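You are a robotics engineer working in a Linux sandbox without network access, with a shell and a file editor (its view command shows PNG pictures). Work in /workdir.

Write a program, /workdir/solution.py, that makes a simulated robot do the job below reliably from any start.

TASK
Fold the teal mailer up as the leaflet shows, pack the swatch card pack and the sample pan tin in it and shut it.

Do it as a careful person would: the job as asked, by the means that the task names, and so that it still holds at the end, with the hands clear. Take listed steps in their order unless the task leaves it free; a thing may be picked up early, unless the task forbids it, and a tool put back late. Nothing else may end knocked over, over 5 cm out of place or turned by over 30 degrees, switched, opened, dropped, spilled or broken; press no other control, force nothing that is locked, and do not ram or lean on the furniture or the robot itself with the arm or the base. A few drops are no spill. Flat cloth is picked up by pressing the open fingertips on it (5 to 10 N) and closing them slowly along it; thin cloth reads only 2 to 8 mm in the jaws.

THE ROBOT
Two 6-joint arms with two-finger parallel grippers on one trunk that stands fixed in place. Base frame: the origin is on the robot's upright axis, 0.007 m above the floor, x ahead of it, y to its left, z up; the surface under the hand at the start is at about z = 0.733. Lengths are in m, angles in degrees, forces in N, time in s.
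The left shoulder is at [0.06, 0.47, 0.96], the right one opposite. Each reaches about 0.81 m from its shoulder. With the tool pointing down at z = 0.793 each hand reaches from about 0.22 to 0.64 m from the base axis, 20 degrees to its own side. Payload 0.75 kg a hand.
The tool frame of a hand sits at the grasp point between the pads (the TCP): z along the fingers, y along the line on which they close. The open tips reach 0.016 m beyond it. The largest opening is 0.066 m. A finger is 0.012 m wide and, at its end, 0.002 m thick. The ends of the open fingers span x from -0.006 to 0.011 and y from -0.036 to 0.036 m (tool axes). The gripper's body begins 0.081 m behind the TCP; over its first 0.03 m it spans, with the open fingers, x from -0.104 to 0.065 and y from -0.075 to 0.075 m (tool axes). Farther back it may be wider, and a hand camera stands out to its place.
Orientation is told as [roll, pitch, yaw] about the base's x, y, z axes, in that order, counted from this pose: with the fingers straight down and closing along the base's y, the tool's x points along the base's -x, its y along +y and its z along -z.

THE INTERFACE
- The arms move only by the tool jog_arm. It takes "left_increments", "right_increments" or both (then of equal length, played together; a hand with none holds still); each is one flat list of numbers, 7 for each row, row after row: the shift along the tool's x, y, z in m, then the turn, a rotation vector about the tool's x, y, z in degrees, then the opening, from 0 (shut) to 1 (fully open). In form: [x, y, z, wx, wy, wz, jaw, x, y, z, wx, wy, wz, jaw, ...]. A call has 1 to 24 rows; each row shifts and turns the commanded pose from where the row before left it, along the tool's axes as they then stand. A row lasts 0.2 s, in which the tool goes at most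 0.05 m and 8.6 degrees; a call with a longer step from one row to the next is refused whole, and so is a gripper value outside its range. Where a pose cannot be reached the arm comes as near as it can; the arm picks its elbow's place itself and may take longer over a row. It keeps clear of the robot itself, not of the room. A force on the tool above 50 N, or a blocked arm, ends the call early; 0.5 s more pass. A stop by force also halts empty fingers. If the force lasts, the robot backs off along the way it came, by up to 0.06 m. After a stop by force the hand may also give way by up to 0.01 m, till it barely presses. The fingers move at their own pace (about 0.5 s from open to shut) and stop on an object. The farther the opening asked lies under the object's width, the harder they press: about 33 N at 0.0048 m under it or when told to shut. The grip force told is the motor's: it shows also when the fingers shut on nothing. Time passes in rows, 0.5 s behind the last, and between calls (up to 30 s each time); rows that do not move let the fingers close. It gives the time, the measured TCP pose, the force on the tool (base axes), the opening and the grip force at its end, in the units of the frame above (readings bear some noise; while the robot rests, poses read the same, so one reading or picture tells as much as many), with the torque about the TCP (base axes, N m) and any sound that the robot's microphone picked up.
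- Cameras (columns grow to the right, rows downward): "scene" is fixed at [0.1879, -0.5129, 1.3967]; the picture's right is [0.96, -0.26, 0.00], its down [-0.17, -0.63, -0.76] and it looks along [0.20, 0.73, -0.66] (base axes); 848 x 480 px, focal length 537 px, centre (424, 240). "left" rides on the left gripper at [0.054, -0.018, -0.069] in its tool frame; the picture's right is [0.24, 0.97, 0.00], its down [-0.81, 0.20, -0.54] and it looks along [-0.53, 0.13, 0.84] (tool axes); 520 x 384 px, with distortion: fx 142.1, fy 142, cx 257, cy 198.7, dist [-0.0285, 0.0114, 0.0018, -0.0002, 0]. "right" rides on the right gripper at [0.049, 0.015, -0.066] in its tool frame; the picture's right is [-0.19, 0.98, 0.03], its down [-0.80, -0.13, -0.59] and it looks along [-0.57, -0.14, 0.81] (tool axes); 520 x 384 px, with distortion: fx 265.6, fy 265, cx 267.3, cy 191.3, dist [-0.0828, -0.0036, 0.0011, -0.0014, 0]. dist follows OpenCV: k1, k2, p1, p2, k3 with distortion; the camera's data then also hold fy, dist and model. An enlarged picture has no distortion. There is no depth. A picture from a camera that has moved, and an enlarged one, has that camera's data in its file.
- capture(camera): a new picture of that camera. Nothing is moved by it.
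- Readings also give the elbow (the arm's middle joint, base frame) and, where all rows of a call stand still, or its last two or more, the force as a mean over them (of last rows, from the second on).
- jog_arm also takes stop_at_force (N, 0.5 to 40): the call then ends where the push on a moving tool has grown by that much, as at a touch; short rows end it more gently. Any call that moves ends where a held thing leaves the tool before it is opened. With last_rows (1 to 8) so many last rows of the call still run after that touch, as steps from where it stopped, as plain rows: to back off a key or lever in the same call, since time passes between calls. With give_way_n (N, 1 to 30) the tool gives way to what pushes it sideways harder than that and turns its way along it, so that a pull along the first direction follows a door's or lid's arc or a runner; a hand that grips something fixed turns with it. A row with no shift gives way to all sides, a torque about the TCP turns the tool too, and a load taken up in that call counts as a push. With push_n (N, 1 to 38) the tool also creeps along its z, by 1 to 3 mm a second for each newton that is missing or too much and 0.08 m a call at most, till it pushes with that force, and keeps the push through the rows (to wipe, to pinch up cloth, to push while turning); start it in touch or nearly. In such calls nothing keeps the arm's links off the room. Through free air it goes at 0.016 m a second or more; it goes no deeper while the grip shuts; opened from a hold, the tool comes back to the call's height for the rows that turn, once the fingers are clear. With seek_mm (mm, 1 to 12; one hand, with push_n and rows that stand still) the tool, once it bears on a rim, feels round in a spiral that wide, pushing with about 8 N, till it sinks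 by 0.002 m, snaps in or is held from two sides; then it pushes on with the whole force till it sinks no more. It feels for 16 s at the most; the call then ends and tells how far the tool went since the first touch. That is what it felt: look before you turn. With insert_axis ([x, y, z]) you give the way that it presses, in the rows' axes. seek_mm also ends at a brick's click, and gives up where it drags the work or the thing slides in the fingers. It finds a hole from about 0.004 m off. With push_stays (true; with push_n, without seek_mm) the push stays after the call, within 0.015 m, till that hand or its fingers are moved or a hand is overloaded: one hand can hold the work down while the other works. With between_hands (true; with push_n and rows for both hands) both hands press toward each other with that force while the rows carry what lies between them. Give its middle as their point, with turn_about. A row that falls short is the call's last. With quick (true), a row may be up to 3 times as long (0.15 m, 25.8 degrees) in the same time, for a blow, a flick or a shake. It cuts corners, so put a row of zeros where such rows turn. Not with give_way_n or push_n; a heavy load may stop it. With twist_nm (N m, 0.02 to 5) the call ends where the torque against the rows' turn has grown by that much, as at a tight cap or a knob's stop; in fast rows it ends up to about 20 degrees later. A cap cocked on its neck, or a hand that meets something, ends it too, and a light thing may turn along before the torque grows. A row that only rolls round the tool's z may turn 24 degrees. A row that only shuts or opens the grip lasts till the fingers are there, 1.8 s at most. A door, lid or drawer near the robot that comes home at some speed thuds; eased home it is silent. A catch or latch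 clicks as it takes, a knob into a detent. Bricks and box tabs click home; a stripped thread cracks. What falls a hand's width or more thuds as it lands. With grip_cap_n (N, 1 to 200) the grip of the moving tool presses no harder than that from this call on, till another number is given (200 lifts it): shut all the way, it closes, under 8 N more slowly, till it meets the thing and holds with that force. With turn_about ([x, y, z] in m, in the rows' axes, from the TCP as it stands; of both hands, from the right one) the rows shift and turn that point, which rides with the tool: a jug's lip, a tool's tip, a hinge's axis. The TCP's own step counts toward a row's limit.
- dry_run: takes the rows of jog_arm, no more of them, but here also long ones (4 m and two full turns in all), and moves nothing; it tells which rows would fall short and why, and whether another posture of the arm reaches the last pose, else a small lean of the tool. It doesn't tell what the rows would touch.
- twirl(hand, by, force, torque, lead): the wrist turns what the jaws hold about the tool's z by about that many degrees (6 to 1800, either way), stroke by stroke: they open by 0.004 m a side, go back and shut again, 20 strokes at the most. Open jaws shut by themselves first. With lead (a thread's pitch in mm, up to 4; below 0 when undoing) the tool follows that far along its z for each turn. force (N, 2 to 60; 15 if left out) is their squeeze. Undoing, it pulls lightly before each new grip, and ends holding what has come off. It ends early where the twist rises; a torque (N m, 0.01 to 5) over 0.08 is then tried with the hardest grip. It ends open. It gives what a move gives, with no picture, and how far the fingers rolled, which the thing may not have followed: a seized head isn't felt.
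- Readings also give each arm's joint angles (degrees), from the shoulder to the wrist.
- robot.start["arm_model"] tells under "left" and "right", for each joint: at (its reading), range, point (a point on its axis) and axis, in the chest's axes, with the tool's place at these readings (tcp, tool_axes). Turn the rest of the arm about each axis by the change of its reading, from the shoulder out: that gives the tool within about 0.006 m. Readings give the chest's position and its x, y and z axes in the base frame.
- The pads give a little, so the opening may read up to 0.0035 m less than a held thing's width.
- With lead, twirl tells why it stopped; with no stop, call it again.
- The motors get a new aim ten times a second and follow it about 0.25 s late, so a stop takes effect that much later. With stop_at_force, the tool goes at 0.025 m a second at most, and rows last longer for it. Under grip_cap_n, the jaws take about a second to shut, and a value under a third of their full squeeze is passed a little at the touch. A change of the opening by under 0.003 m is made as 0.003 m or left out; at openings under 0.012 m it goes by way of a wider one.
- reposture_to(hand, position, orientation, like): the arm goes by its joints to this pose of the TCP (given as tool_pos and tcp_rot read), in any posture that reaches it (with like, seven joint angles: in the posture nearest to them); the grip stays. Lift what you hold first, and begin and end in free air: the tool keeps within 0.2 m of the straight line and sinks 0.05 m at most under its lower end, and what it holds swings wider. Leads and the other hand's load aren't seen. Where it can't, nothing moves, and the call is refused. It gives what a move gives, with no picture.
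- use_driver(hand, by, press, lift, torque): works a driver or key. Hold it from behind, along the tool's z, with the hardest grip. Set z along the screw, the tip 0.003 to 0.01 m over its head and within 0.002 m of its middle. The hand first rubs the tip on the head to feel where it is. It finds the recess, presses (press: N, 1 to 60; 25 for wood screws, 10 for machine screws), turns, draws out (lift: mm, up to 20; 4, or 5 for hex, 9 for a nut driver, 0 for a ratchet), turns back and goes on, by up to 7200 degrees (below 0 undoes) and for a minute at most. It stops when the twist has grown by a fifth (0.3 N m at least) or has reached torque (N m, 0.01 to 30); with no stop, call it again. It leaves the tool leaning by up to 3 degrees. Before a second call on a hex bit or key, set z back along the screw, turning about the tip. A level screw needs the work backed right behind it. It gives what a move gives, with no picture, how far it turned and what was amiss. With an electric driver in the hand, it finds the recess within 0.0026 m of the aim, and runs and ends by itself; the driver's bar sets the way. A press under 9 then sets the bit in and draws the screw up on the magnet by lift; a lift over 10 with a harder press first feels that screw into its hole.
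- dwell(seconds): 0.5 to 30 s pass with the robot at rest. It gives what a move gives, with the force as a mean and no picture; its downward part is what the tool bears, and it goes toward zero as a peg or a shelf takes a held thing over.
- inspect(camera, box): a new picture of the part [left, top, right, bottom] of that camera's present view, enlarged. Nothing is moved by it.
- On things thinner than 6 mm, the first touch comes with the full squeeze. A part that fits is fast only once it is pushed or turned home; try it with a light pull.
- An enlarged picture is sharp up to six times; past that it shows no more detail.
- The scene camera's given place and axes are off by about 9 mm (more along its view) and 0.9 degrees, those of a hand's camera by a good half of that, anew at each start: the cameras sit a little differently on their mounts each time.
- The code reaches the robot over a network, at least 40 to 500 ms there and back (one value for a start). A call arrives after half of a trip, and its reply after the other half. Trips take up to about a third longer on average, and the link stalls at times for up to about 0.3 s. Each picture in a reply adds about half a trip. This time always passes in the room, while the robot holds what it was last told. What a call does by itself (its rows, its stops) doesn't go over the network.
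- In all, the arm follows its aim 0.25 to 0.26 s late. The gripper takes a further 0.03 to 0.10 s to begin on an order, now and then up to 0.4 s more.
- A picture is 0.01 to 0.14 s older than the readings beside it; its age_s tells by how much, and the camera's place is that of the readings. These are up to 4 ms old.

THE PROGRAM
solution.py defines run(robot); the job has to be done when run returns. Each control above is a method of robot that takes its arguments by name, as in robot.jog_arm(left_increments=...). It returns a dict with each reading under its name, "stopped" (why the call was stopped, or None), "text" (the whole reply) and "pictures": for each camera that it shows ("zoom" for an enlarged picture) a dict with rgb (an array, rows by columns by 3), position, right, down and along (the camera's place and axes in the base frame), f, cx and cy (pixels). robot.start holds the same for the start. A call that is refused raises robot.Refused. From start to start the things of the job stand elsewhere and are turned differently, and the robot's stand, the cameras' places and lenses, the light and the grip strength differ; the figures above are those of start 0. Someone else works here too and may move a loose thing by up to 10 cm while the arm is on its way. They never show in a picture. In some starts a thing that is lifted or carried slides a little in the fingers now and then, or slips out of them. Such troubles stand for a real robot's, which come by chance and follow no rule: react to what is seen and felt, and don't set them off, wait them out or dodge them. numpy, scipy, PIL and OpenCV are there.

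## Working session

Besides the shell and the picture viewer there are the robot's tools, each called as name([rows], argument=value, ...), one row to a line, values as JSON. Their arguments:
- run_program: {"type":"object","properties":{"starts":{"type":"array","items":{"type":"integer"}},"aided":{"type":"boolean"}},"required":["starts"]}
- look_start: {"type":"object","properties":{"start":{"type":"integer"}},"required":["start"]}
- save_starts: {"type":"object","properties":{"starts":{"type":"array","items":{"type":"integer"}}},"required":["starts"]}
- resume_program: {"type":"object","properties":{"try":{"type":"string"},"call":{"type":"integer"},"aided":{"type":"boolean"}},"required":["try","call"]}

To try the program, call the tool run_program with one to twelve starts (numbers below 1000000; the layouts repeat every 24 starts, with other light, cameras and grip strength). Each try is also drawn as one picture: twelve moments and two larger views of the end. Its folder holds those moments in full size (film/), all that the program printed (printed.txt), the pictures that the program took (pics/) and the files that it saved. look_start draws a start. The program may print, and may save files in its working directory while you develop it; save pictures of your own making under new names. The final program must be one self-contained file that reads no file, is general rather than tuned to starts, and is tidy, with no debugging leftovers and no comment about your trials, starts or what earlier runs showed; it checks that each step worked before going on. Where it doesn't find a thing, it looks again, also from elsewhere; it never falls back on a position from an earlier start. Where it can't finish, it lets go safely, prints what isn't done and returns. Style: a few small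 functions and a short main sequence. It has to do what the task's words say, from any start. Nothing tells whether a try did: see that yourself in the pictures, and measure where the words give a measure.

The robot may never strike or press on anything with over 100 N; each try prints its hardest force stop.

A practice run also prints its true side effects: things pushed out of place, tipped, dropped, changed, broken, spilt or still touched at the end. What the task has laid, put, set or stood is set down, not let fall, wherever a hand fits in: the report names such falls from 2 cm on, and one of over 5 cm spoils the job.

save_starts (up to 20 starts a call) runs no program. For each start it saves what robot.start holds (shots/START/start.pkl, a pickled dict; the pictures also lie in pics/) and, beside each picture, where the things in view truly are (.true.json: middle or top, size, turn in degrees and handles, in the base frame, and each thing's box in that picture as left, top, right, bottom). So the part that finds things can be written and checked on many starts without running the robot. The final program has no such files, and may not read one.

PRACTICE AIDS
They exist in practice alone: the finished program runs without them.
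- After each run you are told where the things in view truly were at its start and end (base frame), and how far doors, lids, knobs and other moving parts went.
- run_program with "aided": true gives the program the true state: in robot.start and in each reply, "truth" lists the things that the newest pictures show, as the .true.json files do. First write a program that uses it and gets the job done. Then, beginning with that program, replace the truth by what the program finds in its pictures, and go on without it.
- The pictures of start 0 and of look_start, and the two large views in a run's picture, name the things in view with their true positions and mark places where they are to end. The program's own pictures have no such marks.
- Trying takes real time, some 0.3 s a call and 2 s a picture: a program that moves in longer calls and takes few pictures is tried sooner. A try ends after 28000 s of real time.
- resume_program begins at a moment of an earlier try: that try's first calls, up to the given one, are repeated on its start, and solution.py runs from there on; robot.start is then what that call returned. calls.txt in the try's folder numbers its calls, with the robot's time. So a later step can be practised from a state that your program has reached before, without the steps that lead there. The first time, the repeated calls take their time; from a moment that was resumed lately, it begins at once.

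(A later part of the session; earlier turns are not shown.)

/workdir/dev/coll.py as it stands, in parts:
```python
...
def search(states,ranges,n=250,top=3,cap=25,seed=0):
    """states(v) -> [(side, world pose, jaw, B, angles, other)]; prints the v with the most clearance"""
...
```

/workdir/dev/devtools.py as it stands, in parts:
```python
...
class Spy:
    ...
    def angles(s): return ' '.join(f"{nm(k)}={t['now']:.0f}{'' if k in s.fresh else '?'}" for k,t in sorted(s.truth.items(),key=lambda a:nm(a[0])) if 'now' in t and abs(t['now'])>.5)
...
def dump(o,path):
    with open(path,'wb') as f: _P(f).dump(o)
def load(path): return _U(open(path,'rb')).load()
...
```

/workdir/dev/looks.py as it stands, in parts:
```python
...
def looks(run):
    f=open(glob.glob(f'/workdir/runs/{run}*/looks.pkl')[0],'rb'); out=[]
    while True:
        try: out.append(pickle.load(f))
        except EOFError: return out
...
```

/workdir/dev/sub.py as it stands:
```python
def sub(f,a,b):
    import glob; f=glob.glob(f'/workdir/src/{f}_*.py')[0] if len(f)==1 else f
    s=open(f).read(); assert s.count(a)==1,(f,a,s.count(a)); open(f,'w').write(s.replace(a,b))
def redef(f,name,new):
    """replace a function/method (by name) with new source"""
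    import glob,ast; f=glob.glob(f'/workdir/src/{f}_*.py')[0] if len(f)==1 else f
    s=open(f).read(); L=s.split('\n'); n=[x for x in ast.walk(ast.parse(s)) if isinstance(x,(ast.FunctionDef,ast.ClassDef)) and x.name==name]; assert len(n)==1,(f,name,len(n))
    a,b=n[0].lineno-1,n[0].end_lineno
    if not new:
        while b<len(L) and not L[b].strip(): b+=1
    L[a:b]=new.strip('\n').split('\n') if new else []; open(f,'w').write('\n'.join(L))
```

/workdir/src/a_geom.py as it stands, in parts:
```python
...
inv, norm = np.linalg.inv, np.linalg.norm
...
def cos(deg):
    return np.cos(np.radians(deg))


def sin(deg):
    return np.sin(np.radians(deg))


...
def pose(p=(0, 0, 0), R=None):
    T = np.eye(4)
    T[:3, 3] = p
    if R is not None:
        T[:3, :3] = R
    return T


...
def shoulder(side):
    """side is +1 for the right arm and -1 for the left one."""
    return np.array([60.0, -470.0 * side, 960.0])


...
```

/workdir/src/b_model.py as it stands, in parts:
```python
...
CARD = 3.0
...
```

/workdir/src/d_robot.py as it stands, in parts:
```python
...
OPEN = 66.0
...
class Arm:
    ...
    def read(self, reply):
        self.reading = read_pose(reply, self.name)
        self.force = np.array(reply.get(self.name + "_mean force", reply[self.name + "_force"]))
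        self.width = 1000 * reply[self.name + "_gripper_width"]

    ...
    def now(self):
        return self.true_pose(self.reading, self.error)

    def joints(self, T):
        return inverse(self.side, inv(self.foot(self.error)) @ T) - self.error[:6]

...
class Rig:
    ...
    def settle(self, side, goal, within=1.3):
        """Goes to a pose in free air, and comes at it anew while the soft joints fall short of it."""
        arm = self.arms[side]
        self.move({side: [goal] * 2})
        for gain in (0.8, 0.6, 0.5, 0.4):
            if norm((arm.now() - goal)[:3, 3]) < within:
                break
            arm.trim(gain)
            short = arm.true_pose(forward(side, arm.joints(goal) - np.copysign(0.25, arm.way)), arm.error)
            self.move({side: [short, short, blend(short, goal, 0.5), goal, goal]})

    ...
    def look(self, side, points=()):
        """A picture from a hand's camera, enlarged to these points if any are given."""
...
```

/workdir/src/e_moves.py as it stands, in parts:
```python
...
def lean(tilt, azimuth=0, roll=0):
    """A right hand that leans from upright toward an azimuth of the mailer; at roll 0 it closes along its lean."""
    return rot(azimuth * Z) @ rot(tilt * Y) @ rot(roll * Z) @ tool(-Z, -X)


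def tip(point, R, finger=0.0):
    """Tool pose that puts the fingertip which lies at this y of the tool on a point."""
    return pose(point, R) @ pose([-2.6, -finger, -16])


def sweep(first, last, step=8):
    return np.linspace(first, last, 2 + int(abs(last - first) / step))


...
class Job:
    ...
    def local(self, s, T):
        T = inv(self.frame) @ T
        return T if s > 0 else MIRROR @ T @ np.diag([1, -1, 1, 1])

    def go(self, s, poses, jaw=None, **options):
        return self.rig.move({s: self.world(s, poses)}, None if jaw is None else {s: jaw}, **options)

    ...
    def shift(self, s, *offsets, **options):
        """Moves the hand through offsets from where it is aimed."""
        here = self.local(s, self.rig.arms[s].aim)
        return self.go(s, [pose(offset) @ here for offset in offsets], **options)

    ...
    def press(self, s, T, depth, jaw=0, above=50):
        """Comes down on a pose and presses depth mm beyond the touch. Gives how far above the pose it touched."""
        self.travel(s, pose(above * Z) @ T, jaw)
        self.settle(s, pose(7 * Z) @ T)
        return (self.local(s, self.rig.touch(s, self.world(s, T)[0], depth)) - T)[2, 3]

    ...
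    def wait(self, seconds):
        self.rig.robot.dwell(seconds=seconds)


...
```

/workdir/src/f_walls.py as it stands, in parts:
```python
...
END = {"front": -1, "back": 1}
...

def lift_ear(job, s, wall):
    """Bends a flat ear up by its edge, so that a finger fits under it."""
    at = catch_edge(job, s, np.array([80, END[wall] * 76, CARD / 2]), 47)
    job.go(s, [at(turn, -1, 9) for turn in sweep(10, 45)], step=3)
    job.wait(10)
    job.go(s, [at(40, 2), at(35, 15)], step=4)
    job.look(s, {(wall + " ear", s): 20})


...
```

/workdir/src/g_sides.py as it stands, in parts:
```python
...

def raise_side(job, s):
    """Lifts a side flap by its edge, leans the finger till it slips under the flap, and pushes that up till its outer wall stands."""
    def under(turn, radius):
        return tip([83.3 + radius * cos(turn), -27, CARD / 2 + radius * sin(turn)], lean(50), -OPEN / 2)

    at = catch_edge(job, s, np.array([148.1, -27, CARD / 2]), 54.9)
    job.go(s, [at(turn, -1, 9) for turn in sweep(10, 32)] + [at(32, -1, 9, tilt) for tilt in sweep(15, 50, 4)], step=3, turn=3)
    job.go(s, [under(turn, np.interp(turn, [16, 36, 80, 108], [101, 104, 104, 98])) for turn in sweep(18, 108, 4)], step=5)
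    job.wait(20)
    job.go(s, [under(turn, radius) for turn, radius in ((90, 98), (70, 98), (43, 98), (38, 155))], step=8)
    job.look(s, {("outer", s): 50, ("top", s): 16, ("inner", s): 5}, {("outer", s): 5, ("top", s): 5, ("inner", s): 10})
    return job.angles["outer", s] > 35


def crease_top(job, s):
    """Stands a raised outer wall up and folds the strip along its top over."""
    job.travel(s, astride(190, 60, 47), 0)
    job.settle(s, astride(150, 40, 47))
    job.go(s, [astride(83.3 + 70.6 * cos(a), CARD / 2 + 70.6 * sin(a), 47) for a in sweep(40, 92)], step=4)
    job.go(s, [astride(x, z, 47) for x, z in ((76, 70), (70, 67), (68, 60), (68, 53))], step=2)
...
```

```bash
cd /workdir && for n in 17 4 5 12 14 21; do grep '\[raise_side\]' runs/072_start$n/log.txt | head -3 | cut -c1-125 | sed "s/^/$n: /;s/.raise_side.//"; done; echo; for r in 065 070; do for d in runs/${r}_*; do grep -A1 -E '^[0-9]+ (\[[a-z_]+\] )?[RL]\(-?1(59|6[0-2]) -?[0-9]+ 1[1-4]\)' $d/log.txt | grep -vE '^--|\(-?1(59|6[0-2]) ' | head -3 | sed -E "s/^/${d#runs/} /;s/_start/ /;s/w66 box\([^)]*\)//" | cut -c1-110; done; done
```

```text
17: 369  R(163 -29 52) e(0 0 0) F(-1 2 2) w66 box(-1 -1 0 y0 t0) 
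17: 386  R(163 -29 52) e(0 0 -1) F(-1 3 3) w66 box(1 0 0 y0 t0) 
17: 403  R(163 -29 52) e(-1 0 -1) F(-1 1 3) w66 box(0 0 0 y1 t0) 
4: 382  R(164 -29 52) e(10 8 0) F(16 2 9) w66 box(-3 0 1 y1 t0) Rinn=17 Rtop=10 front=89
4: 402  R(164 -29 52) e(0 -3 0) F(-2 2 2) w66 box(1 -1 0 y0 t0) 
5: 402  R(164 -29 52) e(11 8 -4) F(18 1 10) w66 box(-4 1 0 y1 t0) Rinn=12 Rtop=9 front=90
5: 420  R(164 -29 52) e(-1 -1 0) F(-1 1 3) w66 box(1 -1 0 y0 t0) 
12: 408  R(164 -29 52) e(0 -1 -2) F(-2 2 3) w66 box(-2 1 0 y0 t0) Rinn=6 Rout=10 Rtop=6
12: 482  L(-164 -29 52) e(-11 6 -2) F(-13 3 8) w66 box(2 0 0 y0 t0) Linn=13 Ltop=11
14: 384  R(164 -29 52) e(1 -2 -1) F(-2 2 3) w66 box(-2 0 0 y0 t0) Rinn=6 Rout=9 Rtop=9
14: 459  L(-164 -29 52) e(0 -1 -1) F(1 1 2) w66 box(1 2 1 y0 t1) 
14: 480  L(-163 -29 52) e(-1 -4 -1) F(1 1 2) w66 box(-1 1 1 y0 t1) Linn=9 Lout=9 Ltop=7
21: 375  R(163 -29 52) e(1 1 -1) F(-1 2 2) w66 box(-1 1 0 y0 t0) Rinn=9 Rout=8 Rtop=8
21: 446  L(-164 -30 52) e(-2 2 1) F(1 1 3) w66 box(1 0 0 y-1 t0) front=89
21: 466  L(-164 -30 52) e(-1 0 -2) F(1 1 2) w66 box(0 1 1 y-1 t0) Linn=6 Lout=10 Ltop=7

065 12 404 R(146 -29 44) e(5 3 -3) F(4 -1 -4)  Rinn=13 Rout=12 Rtop=14
065 12 417 R(146 -29 44) e(3 1 0) F(3 -1 -6)  Rinn=11 Rout=15 Rtop=14
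065 12 431 R(146 -29 44) e(5 1 -1) F(5 -1 -5)  Rinn=12 Rout=13 Rtop=14
065 13 424 R(147 -29 44) e(12 7 1) F(16 -4 3)  Rinn=25 Rtop=12
065 13 500 L(-147 -29 44) e(-10 5 3) F(-15 -5 5)  Linn=32 Ltop=10
065 14 372 R(147 -29 44) e(4 2 0) F(4 -1 -4)  Rinn=12 Rout=12 Rtop=14
065 14 388 R(147 -29 44) e(3 1 -1) F(4 0 -5)  Rinn=12 Rout=12 Rtop=15
065 14 402 R(147 -29 44) e(2 3 1) F(4 -1 -4)  Rinn=13 Rout=13 Rtop=15
065 15 389 R(147 -29 44) e(8 4 -1) F(6 1 -2)  Rinn=29 Rtop=14
065 15 470 L(-147 -29 44) e(-8 5 4) F(-13 -4 2)  Linn=30 Ltop=12
065 16 673 R(147 -29 44) e(11 5 3) F(16 -5 4)  Rinn=29 Rtop=11
065 16 753 L(-146 -29 44) e(-9 4 0) F(-7 -1 -2)  Linn=29 Ltop=14
065 16 768 L(-146 -29 44) e(-4 0 -1) F(-4 -2 -5)  Linn=29 Lout=7 Ltop=10
065 17 375 R(147 -29 44) e(4 3 -2) F(3 0 -4)  Rinn=18 Rout=9 Rtop=15
065 17 389 R(147 -29 44) e(2 1 -1) F(4 -2 -5)  Rinn=18 Rout=10 Rtop=16
065 17 403 R(147 -29 44) e(2 2 -1) F(4 -2 -4)  Rinn=18 Rout=9 Rtop=16
065 18 #  !! 409 stops so far: 1, the hardest at 54 N
065 18 #  !! 488 stops so far: 1, the hardest at 54 N
065 18 #  !! 500 stops so far: 1, the hardest at 54 N
065 2 356 R(147 -29 44) e(13 9 -1) F(15 -2 3)  Rinn=22 Rtop=13 front=88
065 2 369 R(147 -29 44) e(4 2 0) F(4 1 -4)  Rinn=31 Rout=4 Rtop=12
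065 9 468 R(147 -29 44) e(5 4 -1) F(5 0 -4)  Rinn=28 Rtop=16
070 0 480 R(131 -27 55) e(5 2 1) F(9 -6 3)  Rinn=27 Rout=14 Rtop=17
070 0 554 L(-131 -27 55) e(-4 2 0) F(-7 -6 2)  Linn=40 Lout=11 Ltop=12
070 1 450 R(131 -27 55) e(2 3 0) F(7 -6 3)  Rinn=56 Rout=2 Rtop=12
070 12 571 R(131 -27 55) e(2 2 1) F(8 -6 2)  Rinn=12 Rout=24 Rtop=16
070 12 653 L(-131 -27 55) e(-2 2 0) F(-9 -6 2)  Linn=15 Lout=9 Ltop=37
070 16 455 R(131 -27 55) e(-3 5 10) F(9 -7 14)  Rinn=77 front=88
070 16 484 R(131 -27 55) e(-1 1 2) F(5 -6 2)  Rinn=60 Rout=8 Rtop=5
070 16 510 R(131 -27 55) e(0 1 1) F(6 -6 1)  Rinn=60 Rout=7 Rtop=5
070 17 412 R(131 -27 55) e(3 2 0) F(7 -5 2)  Rinn=20 Rout=14 Rtop=25
070 17 490 L(-131 -27 55) e(1 1 10) F(-12 -10 17)  Linn=74 Lout=-0
070 17 515 L(-131 -27 55) e(-1 3 0) F(-7 -5 1)  Linn=59 Lout=6 Ltop=5
070 20 430 R(131 -27 55) e(3 1 0) F(9 -6 2)  Rinn=15 Rout=10 Rtop=35
070 20 514 L(-131 -27 55) e(2 4 10) F(-10 -6 12)  Linn=73 Ltop=1
070 20 538 L(-131 -27 55) e(-1 2 0) F(-6 -6 1)  Linn=58 Lout=7 Ltop=5
070 3 387 R(131 -27 55) e(3 2 2) F(7 -5 1)  Rinn=15 Rout=17 Rtop=25
070 3 469 L(-131 -27 55) e(-4 1 1) F(-7 -6 1)  Linn=14 Lout=22 Ltop=16
070 5 386 R(131 -27 55) e(3 2 1) F(8 -5 3)  Rinn=58 Rtop=12
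070 5 508 L(-131 -27 55) e(0 3 8) F(-11 -7 12)  Linn=72
070 5 531 L(-131 -27 55) e(0 1 0) F(-7 -7 2)  Linn=59 Lout=7 Ltop=6
070 6 463 R(131 -27 55) e(2 2 1) F(7 -5 2)  Rinn=59 Rtop=12
070 6 746 L(-131 -27 55) e(3 2 11) F(-10 -9 15)  Linn=77
070 6 774 L(-131 -27 55) e(-2 0 0) F(-8 -6 2)  Linn=61 Lout=5 Ltop=5
```

```bash
cd /workdir && python3 - <<'E'
exec(open('dev/sub.py').read())
redef('e','catch_edge','''
def lift_edge(job, s, hinge, length):
    """Presses a fingertip against the cut edge of a flat side flap, bends the flap up by it and holds it there."""
    def at(turn, beyond=-1.0, force=9.0):
        out = cos(turn) * X + sin(turn) * Z
        push = -force * (out + hinge[1] / 250 * Y)
        give = push / 1.4 + swing * (swing @ push)
        return tip(hinge + (length + beyond) * out + give, lean(15), -OPEN / 2)

    swing = np.cross(Z, hinge + length * X - job.local(s, pose(shoulder(s)))[:3, 3]) / 420  # the way the arm gives most
    floor = job.press(s, at(0, 4, 0), 2, OPEN)
    job.go(s, [pose((floor - 2) * Z) @ at(0, 0, 0), pose((floor - 1.5) * Z) @ at(0)], step=2)
    job.go(s, pose((floor + 3) * Z) @ at(0), step=0.3)
    job.go(s, [at(turn) for turn in sweep(10, 45)], step=3)
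    job.wait(10)
    return [at(40, 2, 0), at(35, 15, 0)]
''')
sub('e','''bends the flap up by it and holds it there."""''','''bends the flap up by it and holds it there.

    Gives the hand's way off the edge."""''')
redef('f','lift_ear','''
def lift_ear(job, s, wall):
    """Bends a flat ear up by its edge, so that a finger fits under it."""
    job.go(s, lift_edge(job, s, np.array([80, END[wall] * 76, CARD / 2]), 47), step=4)
    job.look(s, {(wall + " ear", s): 20})
''')
redef('g','raise_side','''
def raise_side(job, s):
    """Lifts a side flap by its edge and, once the finger is under it, pushes it up till its outer wall stands."""
    def under(turn, radius):
        return tip([83.3 + radius * cos(turn), -27, CARD / 2 + radius * sin(turn)], lean(50), -OPEN / 2)

    way_off = lift_edge(job, s, np.array([148.1, -27, CARD / 2]), 54.9)
    if job.rig.arms[s].lag() > 10:  # the fingertip still bears on the edge, which now stays off the table
        job.go(s, way_off, step=4)
        return False
    job.go(s, [under(20, 98)] * 2, turn=3)
    if job.rig.arms[s].lag() < 7:
        job.go(s, [under(turn, np.interp(turn, [20, 40, 80, 108], [99, 104, 104, 98])) for turn in sweep(22, 108, 4)], step=5)
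        job.wait(20)
        job.go(s, [under(turn, 98) for turn in (90, 70, 43)], step=8)
    job.go(s, under(36, 155), step=8)
    job.look(s, {("outer", s): 50, ("top", s): 16, ("inner", s): 5}, {("outer", s): 5, ("top", s): 5, ("inner", s): 10})
    return job.angles["outer", s] > 35
''')
sub('d','''    def joints(self, T):''','''    def lag(self):
        return norm((self.now() - self.aim)[:3, 3])

    def joints(self, T):''')
sub('d',"norm((arm.now() - goal)[:3, 3]) < within","arm.lag() < within")
E
grep -E 'roll_side|click' runs/072_start16/steps.txt | cut -c1-150; ./lx 072 16 421 466 125; grep -hE 'work [RL] q[0-9]+/' runs/072_*/steps.txt | cut -d' ' -f3- | cut -c1-90 | head -44
```

```text
455 roll_side R q87/86 d [-2 1 0] back=82 Rbe=89(-3) Rout=90 Rtop=73(+17) Rinn=106(-8) Lbe=81(+4)
 !! 459 heard: click
463 roll_side R q88/89 back=88 Rtop=83(-33) Rinn=96(-34) Lbe=81(+6)
 !! 542 heard: click
548 roll_side L q85/69 d [2 1 0] Lfe=89(-4) Lbe=89(-3) Ltop=80(+6) Linn=99(-6)
556 roll_side L q83/67 Ltop=91(-5) Linn=88(+5)
422 R(130 16 215) e(-1 6 2) F(3 -7 0) w66 box(1 0 0 y1 t0) Rbe=85
425 [crease_top] R(190 0 60) e(0 -2 -2) F(0 1 3) w0 box(1 0 0 y0 t0) 
426 R(150 0 40) e(1 2 1) F(4 -5 3) w0 box(1 0 0 y0 t0) 
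427 R(150 0 40) e(-1 1 0) F(4 -5 4) w0 box(1 0 0 y0 t0) 
428 R(150 0 40) e(0 0 0) F(3 -5 4) w0 box(1 0 0 y0 t0) 
430 R(81 0 72) e(2 1 1) F(6 -6 4) w0 box(1 0 0 y0 t0) Rbe=90 Rfe=90 Rout=90 Rtop=4
431 R(68 0 53) e(-3 4 9) F(4 -3 9) w0 box(0 0 0 y0 t0) Rbe=94 Rfe=96 Rinn=40 Rtop=68
433 R(145 0 50) e(-1 -3 -1) F(-1 1 3) w0 box(1 0 0 y0 t0) Rbe=85 Rfe=88 Rinn=20 Rout=46 Rtop=46 back=80
435 [roll_inner] R(69 -12 73) e(1 0 -1) F(6 -5 3) w66 box(1 0 0 y0 t0) Rbe=89 Rout=87
437 R(75 0 17) e(-1 3 5) F(-2 3 3) w20 box(0 1 0 y0 t0) Rfe=90 Rinn=86 Rout=90 Rtop=80 back=82
438 R(79 0 17) e(1 4 5) F(-3 3 1) w8 box(0 1 0 y0 t0) Rinn=111 Rtop=69
439 [latch_inner] R(78 0 11) e(-4 3 5) F(6 -2 5) w24 box(0 1 0 y0 t0) Rinn=95 Rout=89
440 R(79 0 11) e(-3 3 4) F(-10 7 2) w25 box(0 1 0 y0 t0) Rtop=70
441 R(80 0 11) e(0 4 4) F(-9 7 0) w8 box(0 1 0 y0 t0) Rinn=111 Rout=90 Rtop=69
442 R(80 0 11) e(0 3 4) F(-9 7 0) w8 box(0 1 0 y0 t0) 
443 R(80 0 11) e(1 3 3) F(-8 6 0) w9 box(1 0 0 y0 t0) 
444 R(80 0 7) e(1 3 7) F(7 -4 9) w9 box(1 0 0 y0 t0) 
445 R(80 0 3) e(0 4 8) F(9 -5 11) w9 box(1 0 0 y0 t0) Rinn=108 Rtop=72
446 R(80 0 -1) e(0 6 8) F(9 -5 11) w9 box(1 0 0 y0 t0) Rinn=107 Rtop=73
447 R(80 0 -5) e(0 6 12) F(15 -9 18) w9 box(1 1 0 y0 t0) 
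448 R(80 0 -9) e(0 7 15) F(18 -12 25) w9 box(0 1 0 y0 t0) 
449 R(80 0 -13) e(-1 8 19) F(20 -14 28) w9 box(-1 1 0 y1 t0) 
450 R(80 0 11) e(3 0 -4) F(-8 6 -8) w9 box(4 -2 0 y-2 t0) 
451 R(80 0 11) e(3 -1 -2) F(-6 4 -6) w30 box(4 -3 0 y-2 t0) 
452 R(80 0 81) e(0 0 -1) F(1 0 -5) w30 box(4 -3 0 y-2 t0) 
454 [is_rolled] R(130 16 215) e(0 2 2) F(3 -7 0) w66 box(4 -3 0 y-2 t0) 
457 [press_top] R(118 -10 101) e(-2 0 0) F(5 -3 2) w0 box(2 0 0 y0 t0) 
458 R(78 0 70) e(0 -1 -1) F(7 -3 2) w0 box(2 0 0 y0 t0) 
459 R(78 0 51) e(-3 0 11) F(7 -6 20) w0 box(1 0 0 y0 t0) Rbe=90 Rinn=97 Rtop=82 heard: click
460 R(78 0 86) e(0 -3 -1) F(-3 2 -4) w0 box(1 0 0 y0 t0) back=88
462 [is_rolled] R(130 16 215) e(1 -1 0) F(3 -7 0) w66 box(1 0 0 y0 t0) 
464 [let_go] L(-22 -53 43) e(0 -2 0) F(0 0 -6) w2 box(0 -2 0 y0 t1) 
465 L(-22 -53 43) e(1 -3 0) F(-1 -1 -4) w50 box(1 -3 0 y0 t0) 
466 L(-137 -74 103) e(1 -3 -1) F(5 5 -4) w50 box(1 -3 0 y0 t0) 
R q90/87 Rout=90(-39) Rtop=14 Rinn=3
L q91/91 Lfe=85 Lbe=85 Lout=90(-40) Ltop=12 Linn=6
R q88/82 Rwin=90
L q90/87 lid=-3 Lwin=89
R q92/91 Rout=51 Rtop=16(-3)
L q91/81 d [2 0 0] Lbe=85 Lout=90(-38) Ltop=11(+6) Linn=4(-9)
R q90/87 Rwin=90
L q90/86 Lwin=89
R q92/70 d [-2 2 0] Rout=90(-39) Rtop=14 Rinn=3
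L q91/91
L q91/71 d [2 0 -1] Lbe=85 Lout=54(-3) Ltop=13(-3) Linn=5(+3)
R q90/85 Rwin=90
L q89/83 Lwin=89
R q93/91 Rtop=-0(+8) Rinn=20(-18)
R q89/91 Rout=51 Lbe=81(+4)
L q87/86 d [1 3 0] Lout=1(+7) Ltop=-0(+16) Linn=-0(+6)
L q88/86 d [1 2 1] Lbe=81(+6) Lout=90(-40) Ltop=17 Linn=3
R q87/84 d [-2 0 0] Rwin=89(+3)
L q86/82 d [1 2 0] Lwin=90
R q92/92 Rtop=0(-4)
R q92/92
R q92/92 Rtop=0(-4)
R q91/91
R q92/92 Rtop=0(-5)
R q92/92 Rinn=-0(-4)
R q91/91
R q91/92 Rtop=0(-4)
R q92/92 Rinn=-0(-4)
R q91/91
R q91/91
R q91/91
R q91/73 Rout=90(-40) Rtop=12(+3) Rinn=3(-3)
L q89/89 d [3 0 0] Lbe=85 Lout=90(-40) Ltop=14 Linn=3(+3)
R q90/84 Rwin=90
L q91/85 lid=-3 Lwin=90
R q91/91 d [-2 0 1] Rout=90(-40) Rtop=14(-3) Rinn=4(+4) Lbe=81(+4)
L q92/92 d [2 0 0]
L q91/79 d [2 0 1] Lbe=85 Lout=90(-39) Ltop=16(-3)
R q90/87 d [-2 -1 0] Rwin=89
L q90/85 Lwin=90
R q92/88 Rout=25 Rtop=1(+5) Rinn=37(-7)
R q89/74 Rout=45 Rtop=1(+24) Rinn=37(-37)
R q90/88 Rout=22 Rtop=1(+22) Rinn=37(-27)
R q88/75 Rout=46 Rtop=1(+21) Rinn=37(-32)
```

```bash
cd /workdir && python3 - <<'E'
exec(open('dev/sub.py').read())
sub('e','''there.

    Gives the hand's way off the edge."""''','''there."""''')
sub('e','''    return [at(40, 2, 0), at(35, 15, 0)]\n''','')
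sub('f','''    job.go(s, lift_edge(job, s, np.array([80, END[wall] * 76, CARD / 2]), 47), step=4)
''','''    lift_edge(job, s, np.array([80, END[wall] * 76, CARD / 2]), 47)
    job.shift(s, [15, 0, 3], [28, 0, 7], step=4)
''')
sub('g','''way_off = lift_edge(job, s, np.array([148.1, -27, CARD / 2]), 54.9)
    if job.rig.arms[s].lag() > 10:  # the fingertip still bears on the edge, which now stays off the table
        job.go(s, way_off, step=4)
        return False
''','''lift_edge(job, s, np.array([148.1, -27, CARD / 2]), 54.9)
''')
sub('g',"lag() < 7:","lag() < 7:  # else the fingertip still bears on the edge, which will now stay off the table")
E
grep -hE '\(-?78 0 51\)' runs/072_*/log.txt | sed -E 's/w0 box\([^)]*\)//' | cut -c1-100; echo; grep -h '!!\|free_hands\|TROUBLE' runs/072_start{1,2,6,7,9,12,14,16,21}/steps.txt | grep -v click | cut -c1-150; for n in 2 9; do grep -E "round|CK" runs/072_start$n/steps.txt | cut -c1-100 | sed 's/round//;s/err \[[^]]*\]//'; done
```

```text
466 R(78 0 51) e(-3 0 10) F(2 -4 16)  Rbe=90 Rinn=86 Rtop=93
540 L(-78 0 51) e(2 0 9) F(-4 -3 12)  Linn=90 Ltop=89
446 R(78 0 51) e(-2 1 11) F(3 -2 15)  Rbe=90 Rinn=90 Rout=90 Rtop=90
521 L(-78 0 51) e(3 3 10) F(-2 -2 14)  Linn=88 Lout=90 Ltop=91 front=88
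424 R(78 0 51) e(-4 3 10) F(1 -2 12)  Rbe=90 Rinn=89 Rout=90 Rtop=90 front=88
522 L(-78 0 51) e(3 1 10) F(-1 -3 15)  Linn=85 Lout=90 Ltop=94
459 R(78 0 51) e(-3 0 11) F(7 -6 20)  Rbe=90 Rinn=97 Rtop=82 heard: click
552 L(-78 0 51) e(3 3 11) F(-3 -2 14)  Lbe=90 Lfe=90 Linn=89 Ltop=91
405 R(78 0 51) e(-2 1 10) F(3 -5 15)  Rinn=88 Rtop=91
482 L(-78 0 51) e(4 2 10) F(-1 -1 13)  Linn=87 Ltop=92
412 R(78 0 51) e(-3 1 11) F(5 -5 17)  Rfe=90 Rinn=85 Rtop=94
509 L(-78 0 51) e(2 2 10) F(-4 -4 14)  Linn=88 Ltop=92
371 R(78 0 51) e(-4 1 10) F(7 -9 17)  Rbe=90 Rinn=85 Rtop=94
467 L(-78 0 51) e(4 0 10) F(-3 -4 16)  Linn=85 Ltop=94
369 R(78 0 51) e(-2 0 11) F(5 -5 18)  Rbe=91 Rfe=91 Rinn=88 Rtop=91 heard: click
480 L(-78 0 51) e(2 0 11) F(-4 -5 16)  Linn=88 Ltop=92 heard: click
411 R(78 0 51) e(-3 3 10) F(3 -1 14)  Rinn=90 Rout=90 Rtop=90
507 L(-78 0 51) e(2 2 11) F(-3 -2 15)  Linn=89 Ltop=90

786 free_hands the mailer isn't seen as it should be @work:1545 hold_lid:1506
835 free_hands the mailer isn't seen as it should be @work:1545 hold_lid:1498
890 free_hands the mailer isn't seen as it should be @work:1545 hold_lid:1506
TROUBLE Trouble the mailer isn't seen as it should be stages:1681 shut:1579 work:1545 insist:932 <genexpr>:932 hold_lid:1506 look:924
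CK fold_walls 33 t94
46 set_out  [407 -107 -176]  [265 -358 -52]91 [621 141 53]79
102 set_out  [386 -19 -90]  [265 -358 -52]91 [621 141 53]79
162 set_out  [396 -13 -92]  [265 -358 -52]91 [622 141 55]77
212 set_out  [389 -14 -90]  [265 -358 -52]91 [622 141 53]78
CK fold_sides 315 t891
CK pack 492 t1585
505 pack_items  [398 -8 -89]  [265 -358 -52]91 [621 141 53]77
545 pack_items  [398 7 -91]  [402 33 85]88 [622 141 53]78
577 pack_items  [398 6 -92]  [403 28 84]89 [566 150 53]79
610 pack_items  [399 6 -92]  [403 33 84]88 [528 189 53]79
643 pack_items  [398 6 -92]  [404 27 84]88 [531 229 61]78
676 pack_items  [399 6 -92]  [403 27 84]88 [496 260 56]79
716 pack_items  [396 7 -89]  [402 42 87]89 [403 -15 -92]87
CK crease_lid 717 t2062
CK shut 792 t2357
CK fold_walls 35 t109
48 set_out  [314 31 -107]  [442 251 -85]87 [213 -364 178]80
74 set_out  [313 31 -107]  [472 329 1]84 [213 -364 178]80
114 set_out  [339 18 -91]  [472 329 1]84 [213 -364 178]80
174 set_out  [345 25 -91]  [472 329 1]84 [213 -364 178]80
214 set_out  [387 16 -90]  [472 329 1]84 [213 -364 178]80
CK fold_sides 319 t998
CK pack 517 t1821
530 pack_items  [389 3 -90]  [472 329 1]84 [213 -364 178]80
575 pack_items  [389 2 -90]  [401 -35 98]87 [213 -364 178]80
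604 pack_items  [390 2 -89]  [259 -366 177]90 [402 -35 100]87
642 pack_items  [390 3 -90]  [392 26 -88]89 [402 -35 99]87
CK crease_lid 643 t2125
CK shut 719 t2437
771 work  [387 11 -87] 
783 work  [385 10 -88] 
806 shut  [394 28 -97] 
820 work  [387 13 -86] 
832 work  [383 11 -86] 
853 shut  [388 14 -87] 
875 work  [387 11 -87] 
887 work  [384 10 -89] 
910 shut  [395 32 -96] 
924 work  [387 14 -84] 
943 work  [388 12 -86] 
955 work  [384 10 -88] 
```

```bash
cd /workdir && sed -n '/CK shut/,$p' runs/072_start9/steps.txt | head -12 | cut -c1-130; for n in 1 2 6 7 12 14 16 21; do sed -n '/CK shut/,$p' runs/072_start$n/steps.txt | grep -E ' shut [RL]' | sed "s/^/$n: /" | cut -c1-130; done; cat src/h_lid.py; sed -n '/^def fit_mailer/,/^def [a-z_]*(/p' src/c_vision.py
```

```text
CK shut 719 t2437
722 work L q89 d [2 0 0]
730 work L q87 d [2 0 -1] back=91 lid=51 tuck=77
750 run R q82 lid=92(-9) tuck=88(-5)
755 work L q87 lid=92(-8) tuck=88(-5)
762 work L q63 lid=92(-9) tuck=88(-15)
771 work round [387 11 -87] err [2 4 0]
774 work L q67 lid=92(-68) tuck=88(-8)
783 work round [385 10 -88] err [3 2 -1]
786 work L q28 d [2 5 0] lid=92(-12)
786 free_hands the mailer isn't seen as it should be @work:1545 hold_lid:1506
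806 shut round [394 28 -97] err [-14 12 -10]
# ---------------------------------------------------------------- the lid

AJAR = 52  # the lid's angle at which the wings are in, and the tuck flap can still swing over the front wall


def behind_wing(lid, wing, gap, out=38):
    poses = panel_poses({"back": 89, "lid": lid, ("wing", 1): wing})
    return tip(carry(poses["wing", 1], [72 + out, 162, -gap]), lean(74, np.interp(wing, [0, 40], [9, -15]), 6))


def fold_wing(job, s, angle=153):
    """Sweeps a wing of the upright lid forward with a fingertip, in an arc made wider for the lid's give."""
    lid, now = job.angles["lid"], job.angles["wing", s]
    job.travel(s, behind_wing(lid, now, 18, 75), 0)
    job.settle(s, behind_wing(lid, now, 18))
    job.go(s, [pose(-np.interp(turn, [now, now + 15, 125], [0, 14, 0]) * cos(now) * Y) @ behind_wing(lid, turn, 2)
               for turn in sweep(now, angle)], step=8)
    job.wait(25)
    job.go(s, [behind_wing(lid, turn, 2) for turn in sweep(angle, 60)] + [behind_wing(lid, 60, 50)], step=8)
    job.look(s, {("wing", s): 89}, {("wing", s): 25})
    return job.angles["wing", s] > 72


def fold_tuck(job, angle=112):
    """Pinches the tuck flap from its side and bends it forward."""
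    def grip(turn, down=0):
        poses = panel_poses({**job.angles, "tuck": turn})
        return pose(-down * Z) @ poses["tuck"] @ tip([42, 240, CARD / 2], tool([-cos(22), -sin(22), 0], -Z))

    now = job.angles["tuck"]
    job.travel(1, grip(now) @ pose(-55 * Z), 30)
    job.settle(1, grip(now))
    job.grip(1, 0)
    job.go(1, [grip(turn, 5) for turn in sweep(now, angle)], step=5, turn=3)
    job.wait(15)
    job.go(1, [grip(turn, 2) for turn in sweep(angle, 0.56 * angle)], step=5, turn=3)
    job.grip(1, 24)
    job.go(1, grip(0.56 * angle) @ pose(-60 * Z))
    job.look(1, {"lid": 3, "tuck": 0.56 * angle})
    return job.angles["tuck"] > 50


def straddle(lid, tuck, out=35, gap=0):
    """(pose, jaw) with one fingertip on the lid and one on the tuck flap, out mm from the crease between them."""
    poses = panel_poses({"back": 89.5, "lid": lid, "tuck": tuck})
    front, rear = carry(poses["tuck"], [-25, 209.3 + out, -gap]), carry(poses["lid"], [-25, 209.3 - out, -gap])
    R = rot(max(lid + tuck / 2 - 90, -5) * X) @ lean(np.interp(lid, [0, 50], [36, 20]), 0, 90)
    return tip(front, R, norm(front - rear) / 2), norm(front - rear)


def tuck_in(job, s):
    """Squeezes the tuck flap in and lowers it behind the front wall, while the other hand backs the mailer."""
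    behind = tip([50, 57, 50], lean(30, 26, 145))
    job.travel(-s, pose([90, 10, 20]) @ behind, 0)
    job.settle(-s, pose(10 * Y) @ behind)
    job.go(-s, behind, step=2)
    job.follow(s, [straddle(AJAR, tuck) for tuck in sweep(75, 124)], step=2)
    job.follow(s, [straddle(lid, 124) for lid in sweep(AJAR, 73)], step=2)
    if (job.hand(s) - straddle(73, 124)[0])[2, 3] > 13:
        job.follow(s, [straddle(AJAR, 124), straddle(AJAR, 75)], step=3)
        raise Trouble("the tuck flap didn't go in behind the front wall")
    job.follow(s, [straddle(75, tuck, 33) for tuck in sweep(100, 30)], step=3)
    job.go(-s, [pose(10 * Y) @ behind, pose([90, 10, 20]) @ behind])
    job.follow(s, [straddle(lid, 0, 33, -4) for lid in sweep(75, 93)], step=3)
    job.wait(30)
    return True


def fit_mailer(view, frame, angles, doubts):
    """Fits the mailer's place to a picture, and the creases named in doubts, which may be about that many degrees off.

    Gives the frame, the angles and the share of its edges that were found."""
    spread = np.r_[40, 40, 1, 0.6, 0.6, 15, list(doubts.values())]
    start = inv(view.pose) @ frame
    pixel = norm(start[:3, 3]) / view.lens["f"]

    def bent(v):
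        return {**angles, **{name: angles[name] + d for name, d in zip(doubts, v[6:])}}

    def poses(v):
        return stack(start @ nudge(v), bent(v))

    def by_shape(v):
        return coverage(view, fold(poses(v), CORNER_PANELS, CORNERS)) * pixel ** 2 / 30 - 2 * ((v / spread) ** 2).sum()

    def by_edges(v):
        _, shifts, missed = match_edges(view, poses(v), 4)
        return (1 - (shifts / 4) ** 2).sum() - missed / 2 + by_shape(v)

    def refine(v, reaches):
        for reach in reaches:
            (panels, points, uv, across), _, _ = match_edges(view, poses(v), reach)

            def misfit(w):
                off = ((view.pixels(fold(poses(w), panels, points))[0] - uv) * across).sum(1) / (reach / 3)
                return np.r_[0.6 * np.sign(off) * np.sqrt(np.log1p(off ** 2)), w / spread]
            v = least_squares(misfit, v + 1e-3, x_scale=spread, max_nfev=200, method="lm", ftol=1e-3).x
        return v

    free = np.flatnonzero(spread > 10)
    v = climb(by_shape, np.zeros(len(spread)), free, (16, 8, 4, 2, 1))
    for _ in range(2):
        for k in free[3:]:
            v = max([v] + [np.r_[v[:k], d, v[k + 1:]] for d in np.arange(-25 - angles[list(doubts)[k - 6]], 31, 3)], key=by_edges)
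        v = max((refine(np.r_[v[0], v[1] + d, v[2:]], (6, 4, 2)) for d in (-7, 0, 7)), key=by_edges)
    _, shifts, missed = match_edges(view, poses(v), 2)
    return frame @ nudge(v[:6] * [1, 1, 0, 0, 0, 1]), bent(v), len(shifts) / (len(shifts) + missed + 10)



LABEL = plane_grid(np.linspace(-0.27, 0.27, 28), np.linspace(-0.45, 0.45, 46), 0.24).reshape(-1, 3)  # in a thing's lengths
PAINTS = np.array([(240, 240, 235), (70, 150, 215), (85, 85, 220), (243, 230, 95), (243, 185, 95), (235, 90, 120), (238, 85, 70)])
LABEL_COLOURS = PAINTS[np.where(abs(LABEL[:, 0] - 0.12) < 0.12, np.floor(LABEL[:, 1] / 0.146 + 4).astype(int) % 7, 0)]
Item = namedtuple("Item", "match pose length")


def fit_item(view, guesses, table):
```

```bash
cd /workdir && grep -E ' run [RL]' runs/07[012]_*/steps.txt | sed 's/runs.//;s/.steps.txt//' | cut -c1-120; cat dev/env.py | head -20; sed -n '1,/^def fit_blank/p' src/c_vision.py | head -120; sed -n '/^def match_edges/,/^def [a-z_]*(/p;/^def coverage/,/^def [a-z_]*(/p' src/c_vision.py | head -0
```

```text
071_start12:728 run R q91 lid=92 tuck=88
071_start14:742 run R q89 lid=91(+3) tuck=88
071_start20:759 run R q87 lid=92 tuck=88
071_start21:851 run R q89 d [-2 0 0] lid=92 tuck=88
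071_start7:693 run R q75 lid=92(-4) tuck=88
072_start1:748 run R q89 lid=92(+3) tuck=88
072_start12:734 run R q90 lid=92 tuck=88
072_start14:742 run R q89 lid=92(+3) tuck=88
072_start16:775 run R q88 lid=92 tuck=88
072_start2:822 run R q89 lid=92(+4) tuck=88
072_start21:715 run R q91 lid=92(+4) tuck=88
072_start6:681 run R q89 lid=92(+3) tuck=88
072_start7:684 run R q91 lid=92(+3) tuck=88
072_start9:750 run R q82 lid=92(-9) tuck=88(-5)
import glob
for _f in sorted(glob.glob('/workdir/src/[a-y]_*.py'))+['/workdir/dev/devtools.py','/workdir/dev/coll.py']: exec(compile(open(_f).read(),_f,'exec'))
B0=pose([385,0,742],rot(-90*Z))
def at(p,R,tip=(2.6,0,16),B=B0): return B@pose(p,R)@pose(-np.array(tip,float))
# ---------------------------------------------------------------- pictures

class View:
    """A picture with its lens model and the camera's pose."""

    def __init__(self, picture):
        self.lens = picture
        u, _, v = np.linalg.svd(np.c_[picture["right"], picture["down"], picture["along"]])
        self.told = self.pose = pose(1000 * np.array(picture["position"]), u @ v)
        self.rgb = cv2.GaussianBlur(picture["rgb"].astype(np.float32), (0, 0), 0.8)
        red, cyan = self.rgb[..., 0], self.rgb[..., 1:].mean(2)
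        self.teal = (cyan - red) / (cyan + 15) > 0.2
        self.dark = (self.rgb.max(2) < 70) & ~self.teal
        bright = self.rgb.max(2)
        drab = np.uint8((2 * bright - self.rgb.min(2) < 0.6 * np.percentile(bright[::4, ::4], 90)) & ~self.teal)
        self.robot = cv2.dilate(cv2.erode(drab, np.ones((7, 7))), np.ones((11, 11))) > 0
        self.card = np.where(self.robot, 0, np.where(self.teal, 1, -1)).astype(np.float32)  # yes, no or hidden
        self.size = np.array(self.teal.shape[::-1])

    def pixels(self, local):
        """Pixels of points in the camera's frame, and which of them are in the picture."""
        nearest = norm(local[:, :2], axis=1) * self.lens["f"] / (0.62 * norm(self.size)) + 1  # of what is in view
        xy = local[:, :2] / np.maximum(local[:, 2], nearest)[:, None]
        seen = local[:, 2] > nearest
        if "dist" in self.lens:
            k1, k2, p1, p2, _ = self.lens["dist"]
            x, y = xy.T
            r2 = x * x + y * y
            seen &= r2 < 4
            gain = 1 + k1 * r2 + k2 * r2 ** 2
            xy = np.c_[x * gain + 2 * p1 * x * y + p2 * (r2 + 2 * x * x),
                       y * gain + 2 * p2 * x * y + p1 * (r2 + 2 * y * y)]
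        uv = xy * [self.lens["f"], self.lens.get("fy", self.lens["f"])] + [self.lens["cx"] - 0.5, self.lens["cy"] - 0.5]
        return uv, seen & (uv > 3).all(1) & (uv < self.size - 4).all(1)

    def project(self, points):
        return self.pixels(carry(inv(self.pose), points))

    def sample(self, image, uv, seen):
        """The image's values at these pixels, and zero where they aren't seen."""
        u, v = np.where(seen[:, None], uv + 0.5, 0).astype(int).T
        return (image[v, u].T * seen).T

    def evidence(self):
        """+1 on teal card, -1 on anything else, 0 where the robot may be in the way."""
        return np.where(self.teal, 1.0, np.where(self.dark, 0.0, -1.0))

    def profiles(self, local, tangents, normals, reach):
        """Colours across model edges (camera frame): pixels, image normals, offsets, colours, which are seen."""
        uv, seen = self.pixels(local)
        along = self.pixels(local + tangents)[0] - uv
        across = np.c_[along[:, 1], -along[:, 0]] / (norm(along, axis=1, keepdims=True) + 1e-9)
        across *= np.sign(((self.pixels(local + normals)[0] - uv) * across).sum(1))[:, None]
        offsets = np.arange(-reach, reach + 0.1, 0.5)
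        grid = np.clip(uv[:, None] + across[:, None] * offsets[:, None], -10, 2000).astype(np.float32)
        colours = cv2.remap(self.rgb, grid[..., 0], grid[..., 1], cv2.INTER_LINEAR, borderMode=cv2.BORDER_REPLICATE)
        return uv, across, offsets, colours, seen


def plane_grid(xs, ys, z):
    x, y = np.meshgrid(xs, ys, indexing="ij")
    return np.stack([x, y, np.full(x.shape, z)], -1).astype(float)


def match_rim(view, blank, reach):
    """Finds the flat blank's rim (blank: its pose in the camera's frame) within reach pixels of where it should be."""
    turn = blank[:3, :3].T
    uv, across, offsets, colours, found = view.profiles(
        carry(blank, RIM), np.cross(Z, RIM_NORMALS) @ turn, RIM_NORMALS @ turn, reach + 5)
    around = (cv2.dilate(view.teal.astype(np.uint8), np.ones((21, 21))) > 0) & ~view.teal & ~view.dark
    teal, table = np.median(view.rgb[view.teal][::7], 0), unit(np.median(view.rgb[around][::3], 0))
    axis = teal - table * (teal @ table)
    level = colours @ axis / (axis @ teal)
    drop = level[:, :-2] - level[:, 2:]
    rows, k = np.arange(len(RIM)), 8 + drop[:, 8:-8].argmax(1)
    window = np.arange(-5, 6)
    weight = np.maximum(drop[rows[:, None], k[:, None] + window] - 0.3 * drop[rows, k][:, None], 0)
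    shift = offsets[k + 1] + 0.5 * (weight @ window) / (weight.sum(1) + 1e-9)
    found &= (level[rows, k - 7] > 0.4) & (level[rows, k + 9] < 0.25) & (colours[rows, k + 9].max(1) > 80)
    return found, (uv + across * shift[:, None])[found], across[found]


def fit_blank(view, blank, slack):
```

```bash
cd /workdir && sed -n '/^def coverage/,/^def fit_mailer/p' src/c_vision.py | head -90; cat dev/vis.py | head -30; cat > dev/t_final.py <<'E'
exec(open('/workdir/dev/env.py').read())
import sys
def recs(p):
    f=open(p,'rb')
    while True:
        try: yield pickle.load(f)
        except EOFError: return
out=[]
for d in sys.argv[1:]:
    ns=[int(l.split()[0]) for l in open(d+'/steps.txt') if re.search(r' run [RL]',l)]
    out+=[(d,r) for r in recs(d+'/looks.pkl') if r['n'] in ns]
pickle.dump(out,open('dev/final.pkl','wb'))
ims=[cv2.resize(r['views'][0][0]['rgb'],(400,300)) for d,r in out if d.endswith(('1_start7','2_start9','2_start2','2_start6'))]
cv2.imwrite('dev/o.png',np.vstack([np.hstack(ims[:2]),np.hstack(ims[2:])])[...,::-1])
E
python3 dev/t_final.py runs/07[12]_*
```

```text
def coverage(view, corners):
    """How many more pixels of the mailer's silhouette (corners: its panels' in the camera's frame) are teal than are not."""
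    uv = np.int32(np.clip(view.pixels(corners)[0] + 0.5, -3000, 3000))
    low, high = np.clip([uv.min(0), uv.max(0)], 0, view.size - 1)
    card = view.card[low[1]:high[1] + 1, low[0]:high[0] + 1]
    mask = np.zeros(card.shape, np.uint8)
    for k in range(len(PANELS)):
        cv2.fillPoly(mask, [np.int32(uv[CORNER_PANELS == k] - low)], 1)
    return (mask * card).sum()


def climb(score, v, free, steps):
    """Raises a score by stepping the free entries of v."""
    best = score(v)
    for step in steps:
        before = None
        while best != before:
            before = best
            for change in np.vstack([step * np.eye(len(v))[free], -step * np.eye(len(v))[free]]):
                if (value := score(v + change)) > best:
                    best, v = value, v + change
    return v


def search_mailer(views, angles, guesses, table):
    """The mailer's rough pose: the one, from the best of some guesses (x, y, yaw), that covers the teal in the pictures."""
    def score(v):
        return sum(coverage(view, carry(inv(view.pose) @ laid(*v, table), corners)) / view.lens["f"] ** 2 for view in views)

    corners = fold(stack(np.eye(4), angles), CORNER_PANELS, CORNERS)
    best = sorted(guesses, key=score)[-15:]
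    return laid(*max((climb(score, np.array(v, float), range(3), (16, 8, 4, 2, 1)) for v in best), key=score), table)


def track_mailer(views, frame, angles):
    """The pose, near a given one, at which the mailer is teal within its edges and not around them."""
    def score(v):
        return sum(view.sample(view.card, *view.project(carry(laid(*v, frame[2, 3]), points))) for view in views) @ signs

    within, around = (np.vstack([cloud(np.eye(4), angles, sign * inset) for inset in (3, 7, 12)]) for sign in (1, -1))
    around = around[(around[:, 2] < 5) & ~on_blank(around)]
    points, signs = np.vstack([within, around]), np.r_[np.ones(len(within)), -np.ones(len(around))]
    best = sorted(place_of(frame) + list(product((-18, 0, 18), (-18, 0, 18), (-10, 0, 10))), key=score)[-6:]
    return laid(*max((climb(score, v, range(3), (8, 4, 2, 1, 0.5)) for v in best), key=score), frame[2, 3])


def fit_mailer(view, frame, angles, doubts):
exec(open('/workdir/dev/looks.py').read())
import sys
def draw(v,frame,angles):
    im=np.ascontiguousarray(v.lens['rgb']).copy(); im[v.robot]//=2; P=stack(inv(v.pose)@frame,angles); pn,pt,_,_=visible_edges(P)
    k=2; im=cv2.resize(im,None,fx=k,fy=k)
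    for u in v.pixels(fold(P,pn,pt))[0]: cv2.circle(im,tuple(np.clip(k*u+.5*k,-9,3000).astype(int)),2,(255,0,0),-1)
    for u in match_edges(v,P,2)[0][2]: cv2.circle(im,tuple((k*u+.5*k).astype(int)),2,(255,255,255),-1)
    return im
def test(a,which=0,show=True):
    v=mkview(*a['views'][which]); t=time.time(); F,A,q=fit_mailer(v,*prior(a,v))[:3]; D=inv(a['true'][0])@F; T=a['true'][1]
    if show: print(a['n'],'RL'[v.side<0],f"q{q:.2f} d({D[0,3]:.1f} {D[1,3]:.1f} {rotvec(D[:3,:3])[2]:.1f})",' '.join(f"{nm(k)}{'*'*(k in a['loose'])}{A[k]-T[k]:+.0f}" for k in A if abs(A[k]-T[k])>2.5),f"{time.time()-t:.0f}s"*(time.time()-t>3))
    return draw(v,F,A)

rng=np.random.default_rng(0); KICK=0
def prior(a,v):
    F,A=a['prior']; A=dict(A); T=a['true'][1]
    if isinstance(a['loose'],dict): d=a['loose']
    else:
        lock=[(n,s) for s in(1,-1) if T['top',s]>75 for n in('outer','top','inner','front ear','back ear')]
        d={k:20 if k in a['loose'] else 1.5 if lock and k in('front','back') else 4 for k in list(PANELS)[1:] if k not in lock and (abs(A[k])>3 or k in a['loose'] or k=='lid')}
    if KICK:
        F=F@nudge(rng.uniform(-1,1,6)*[KICK,KICK,0,0,0,min(KICK/2,25)])
        for k in d: A[k]+=rng.uniform(-1,1)*d[k]*(1 if T['lid']<45 else .1)
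    return F,A,d
```

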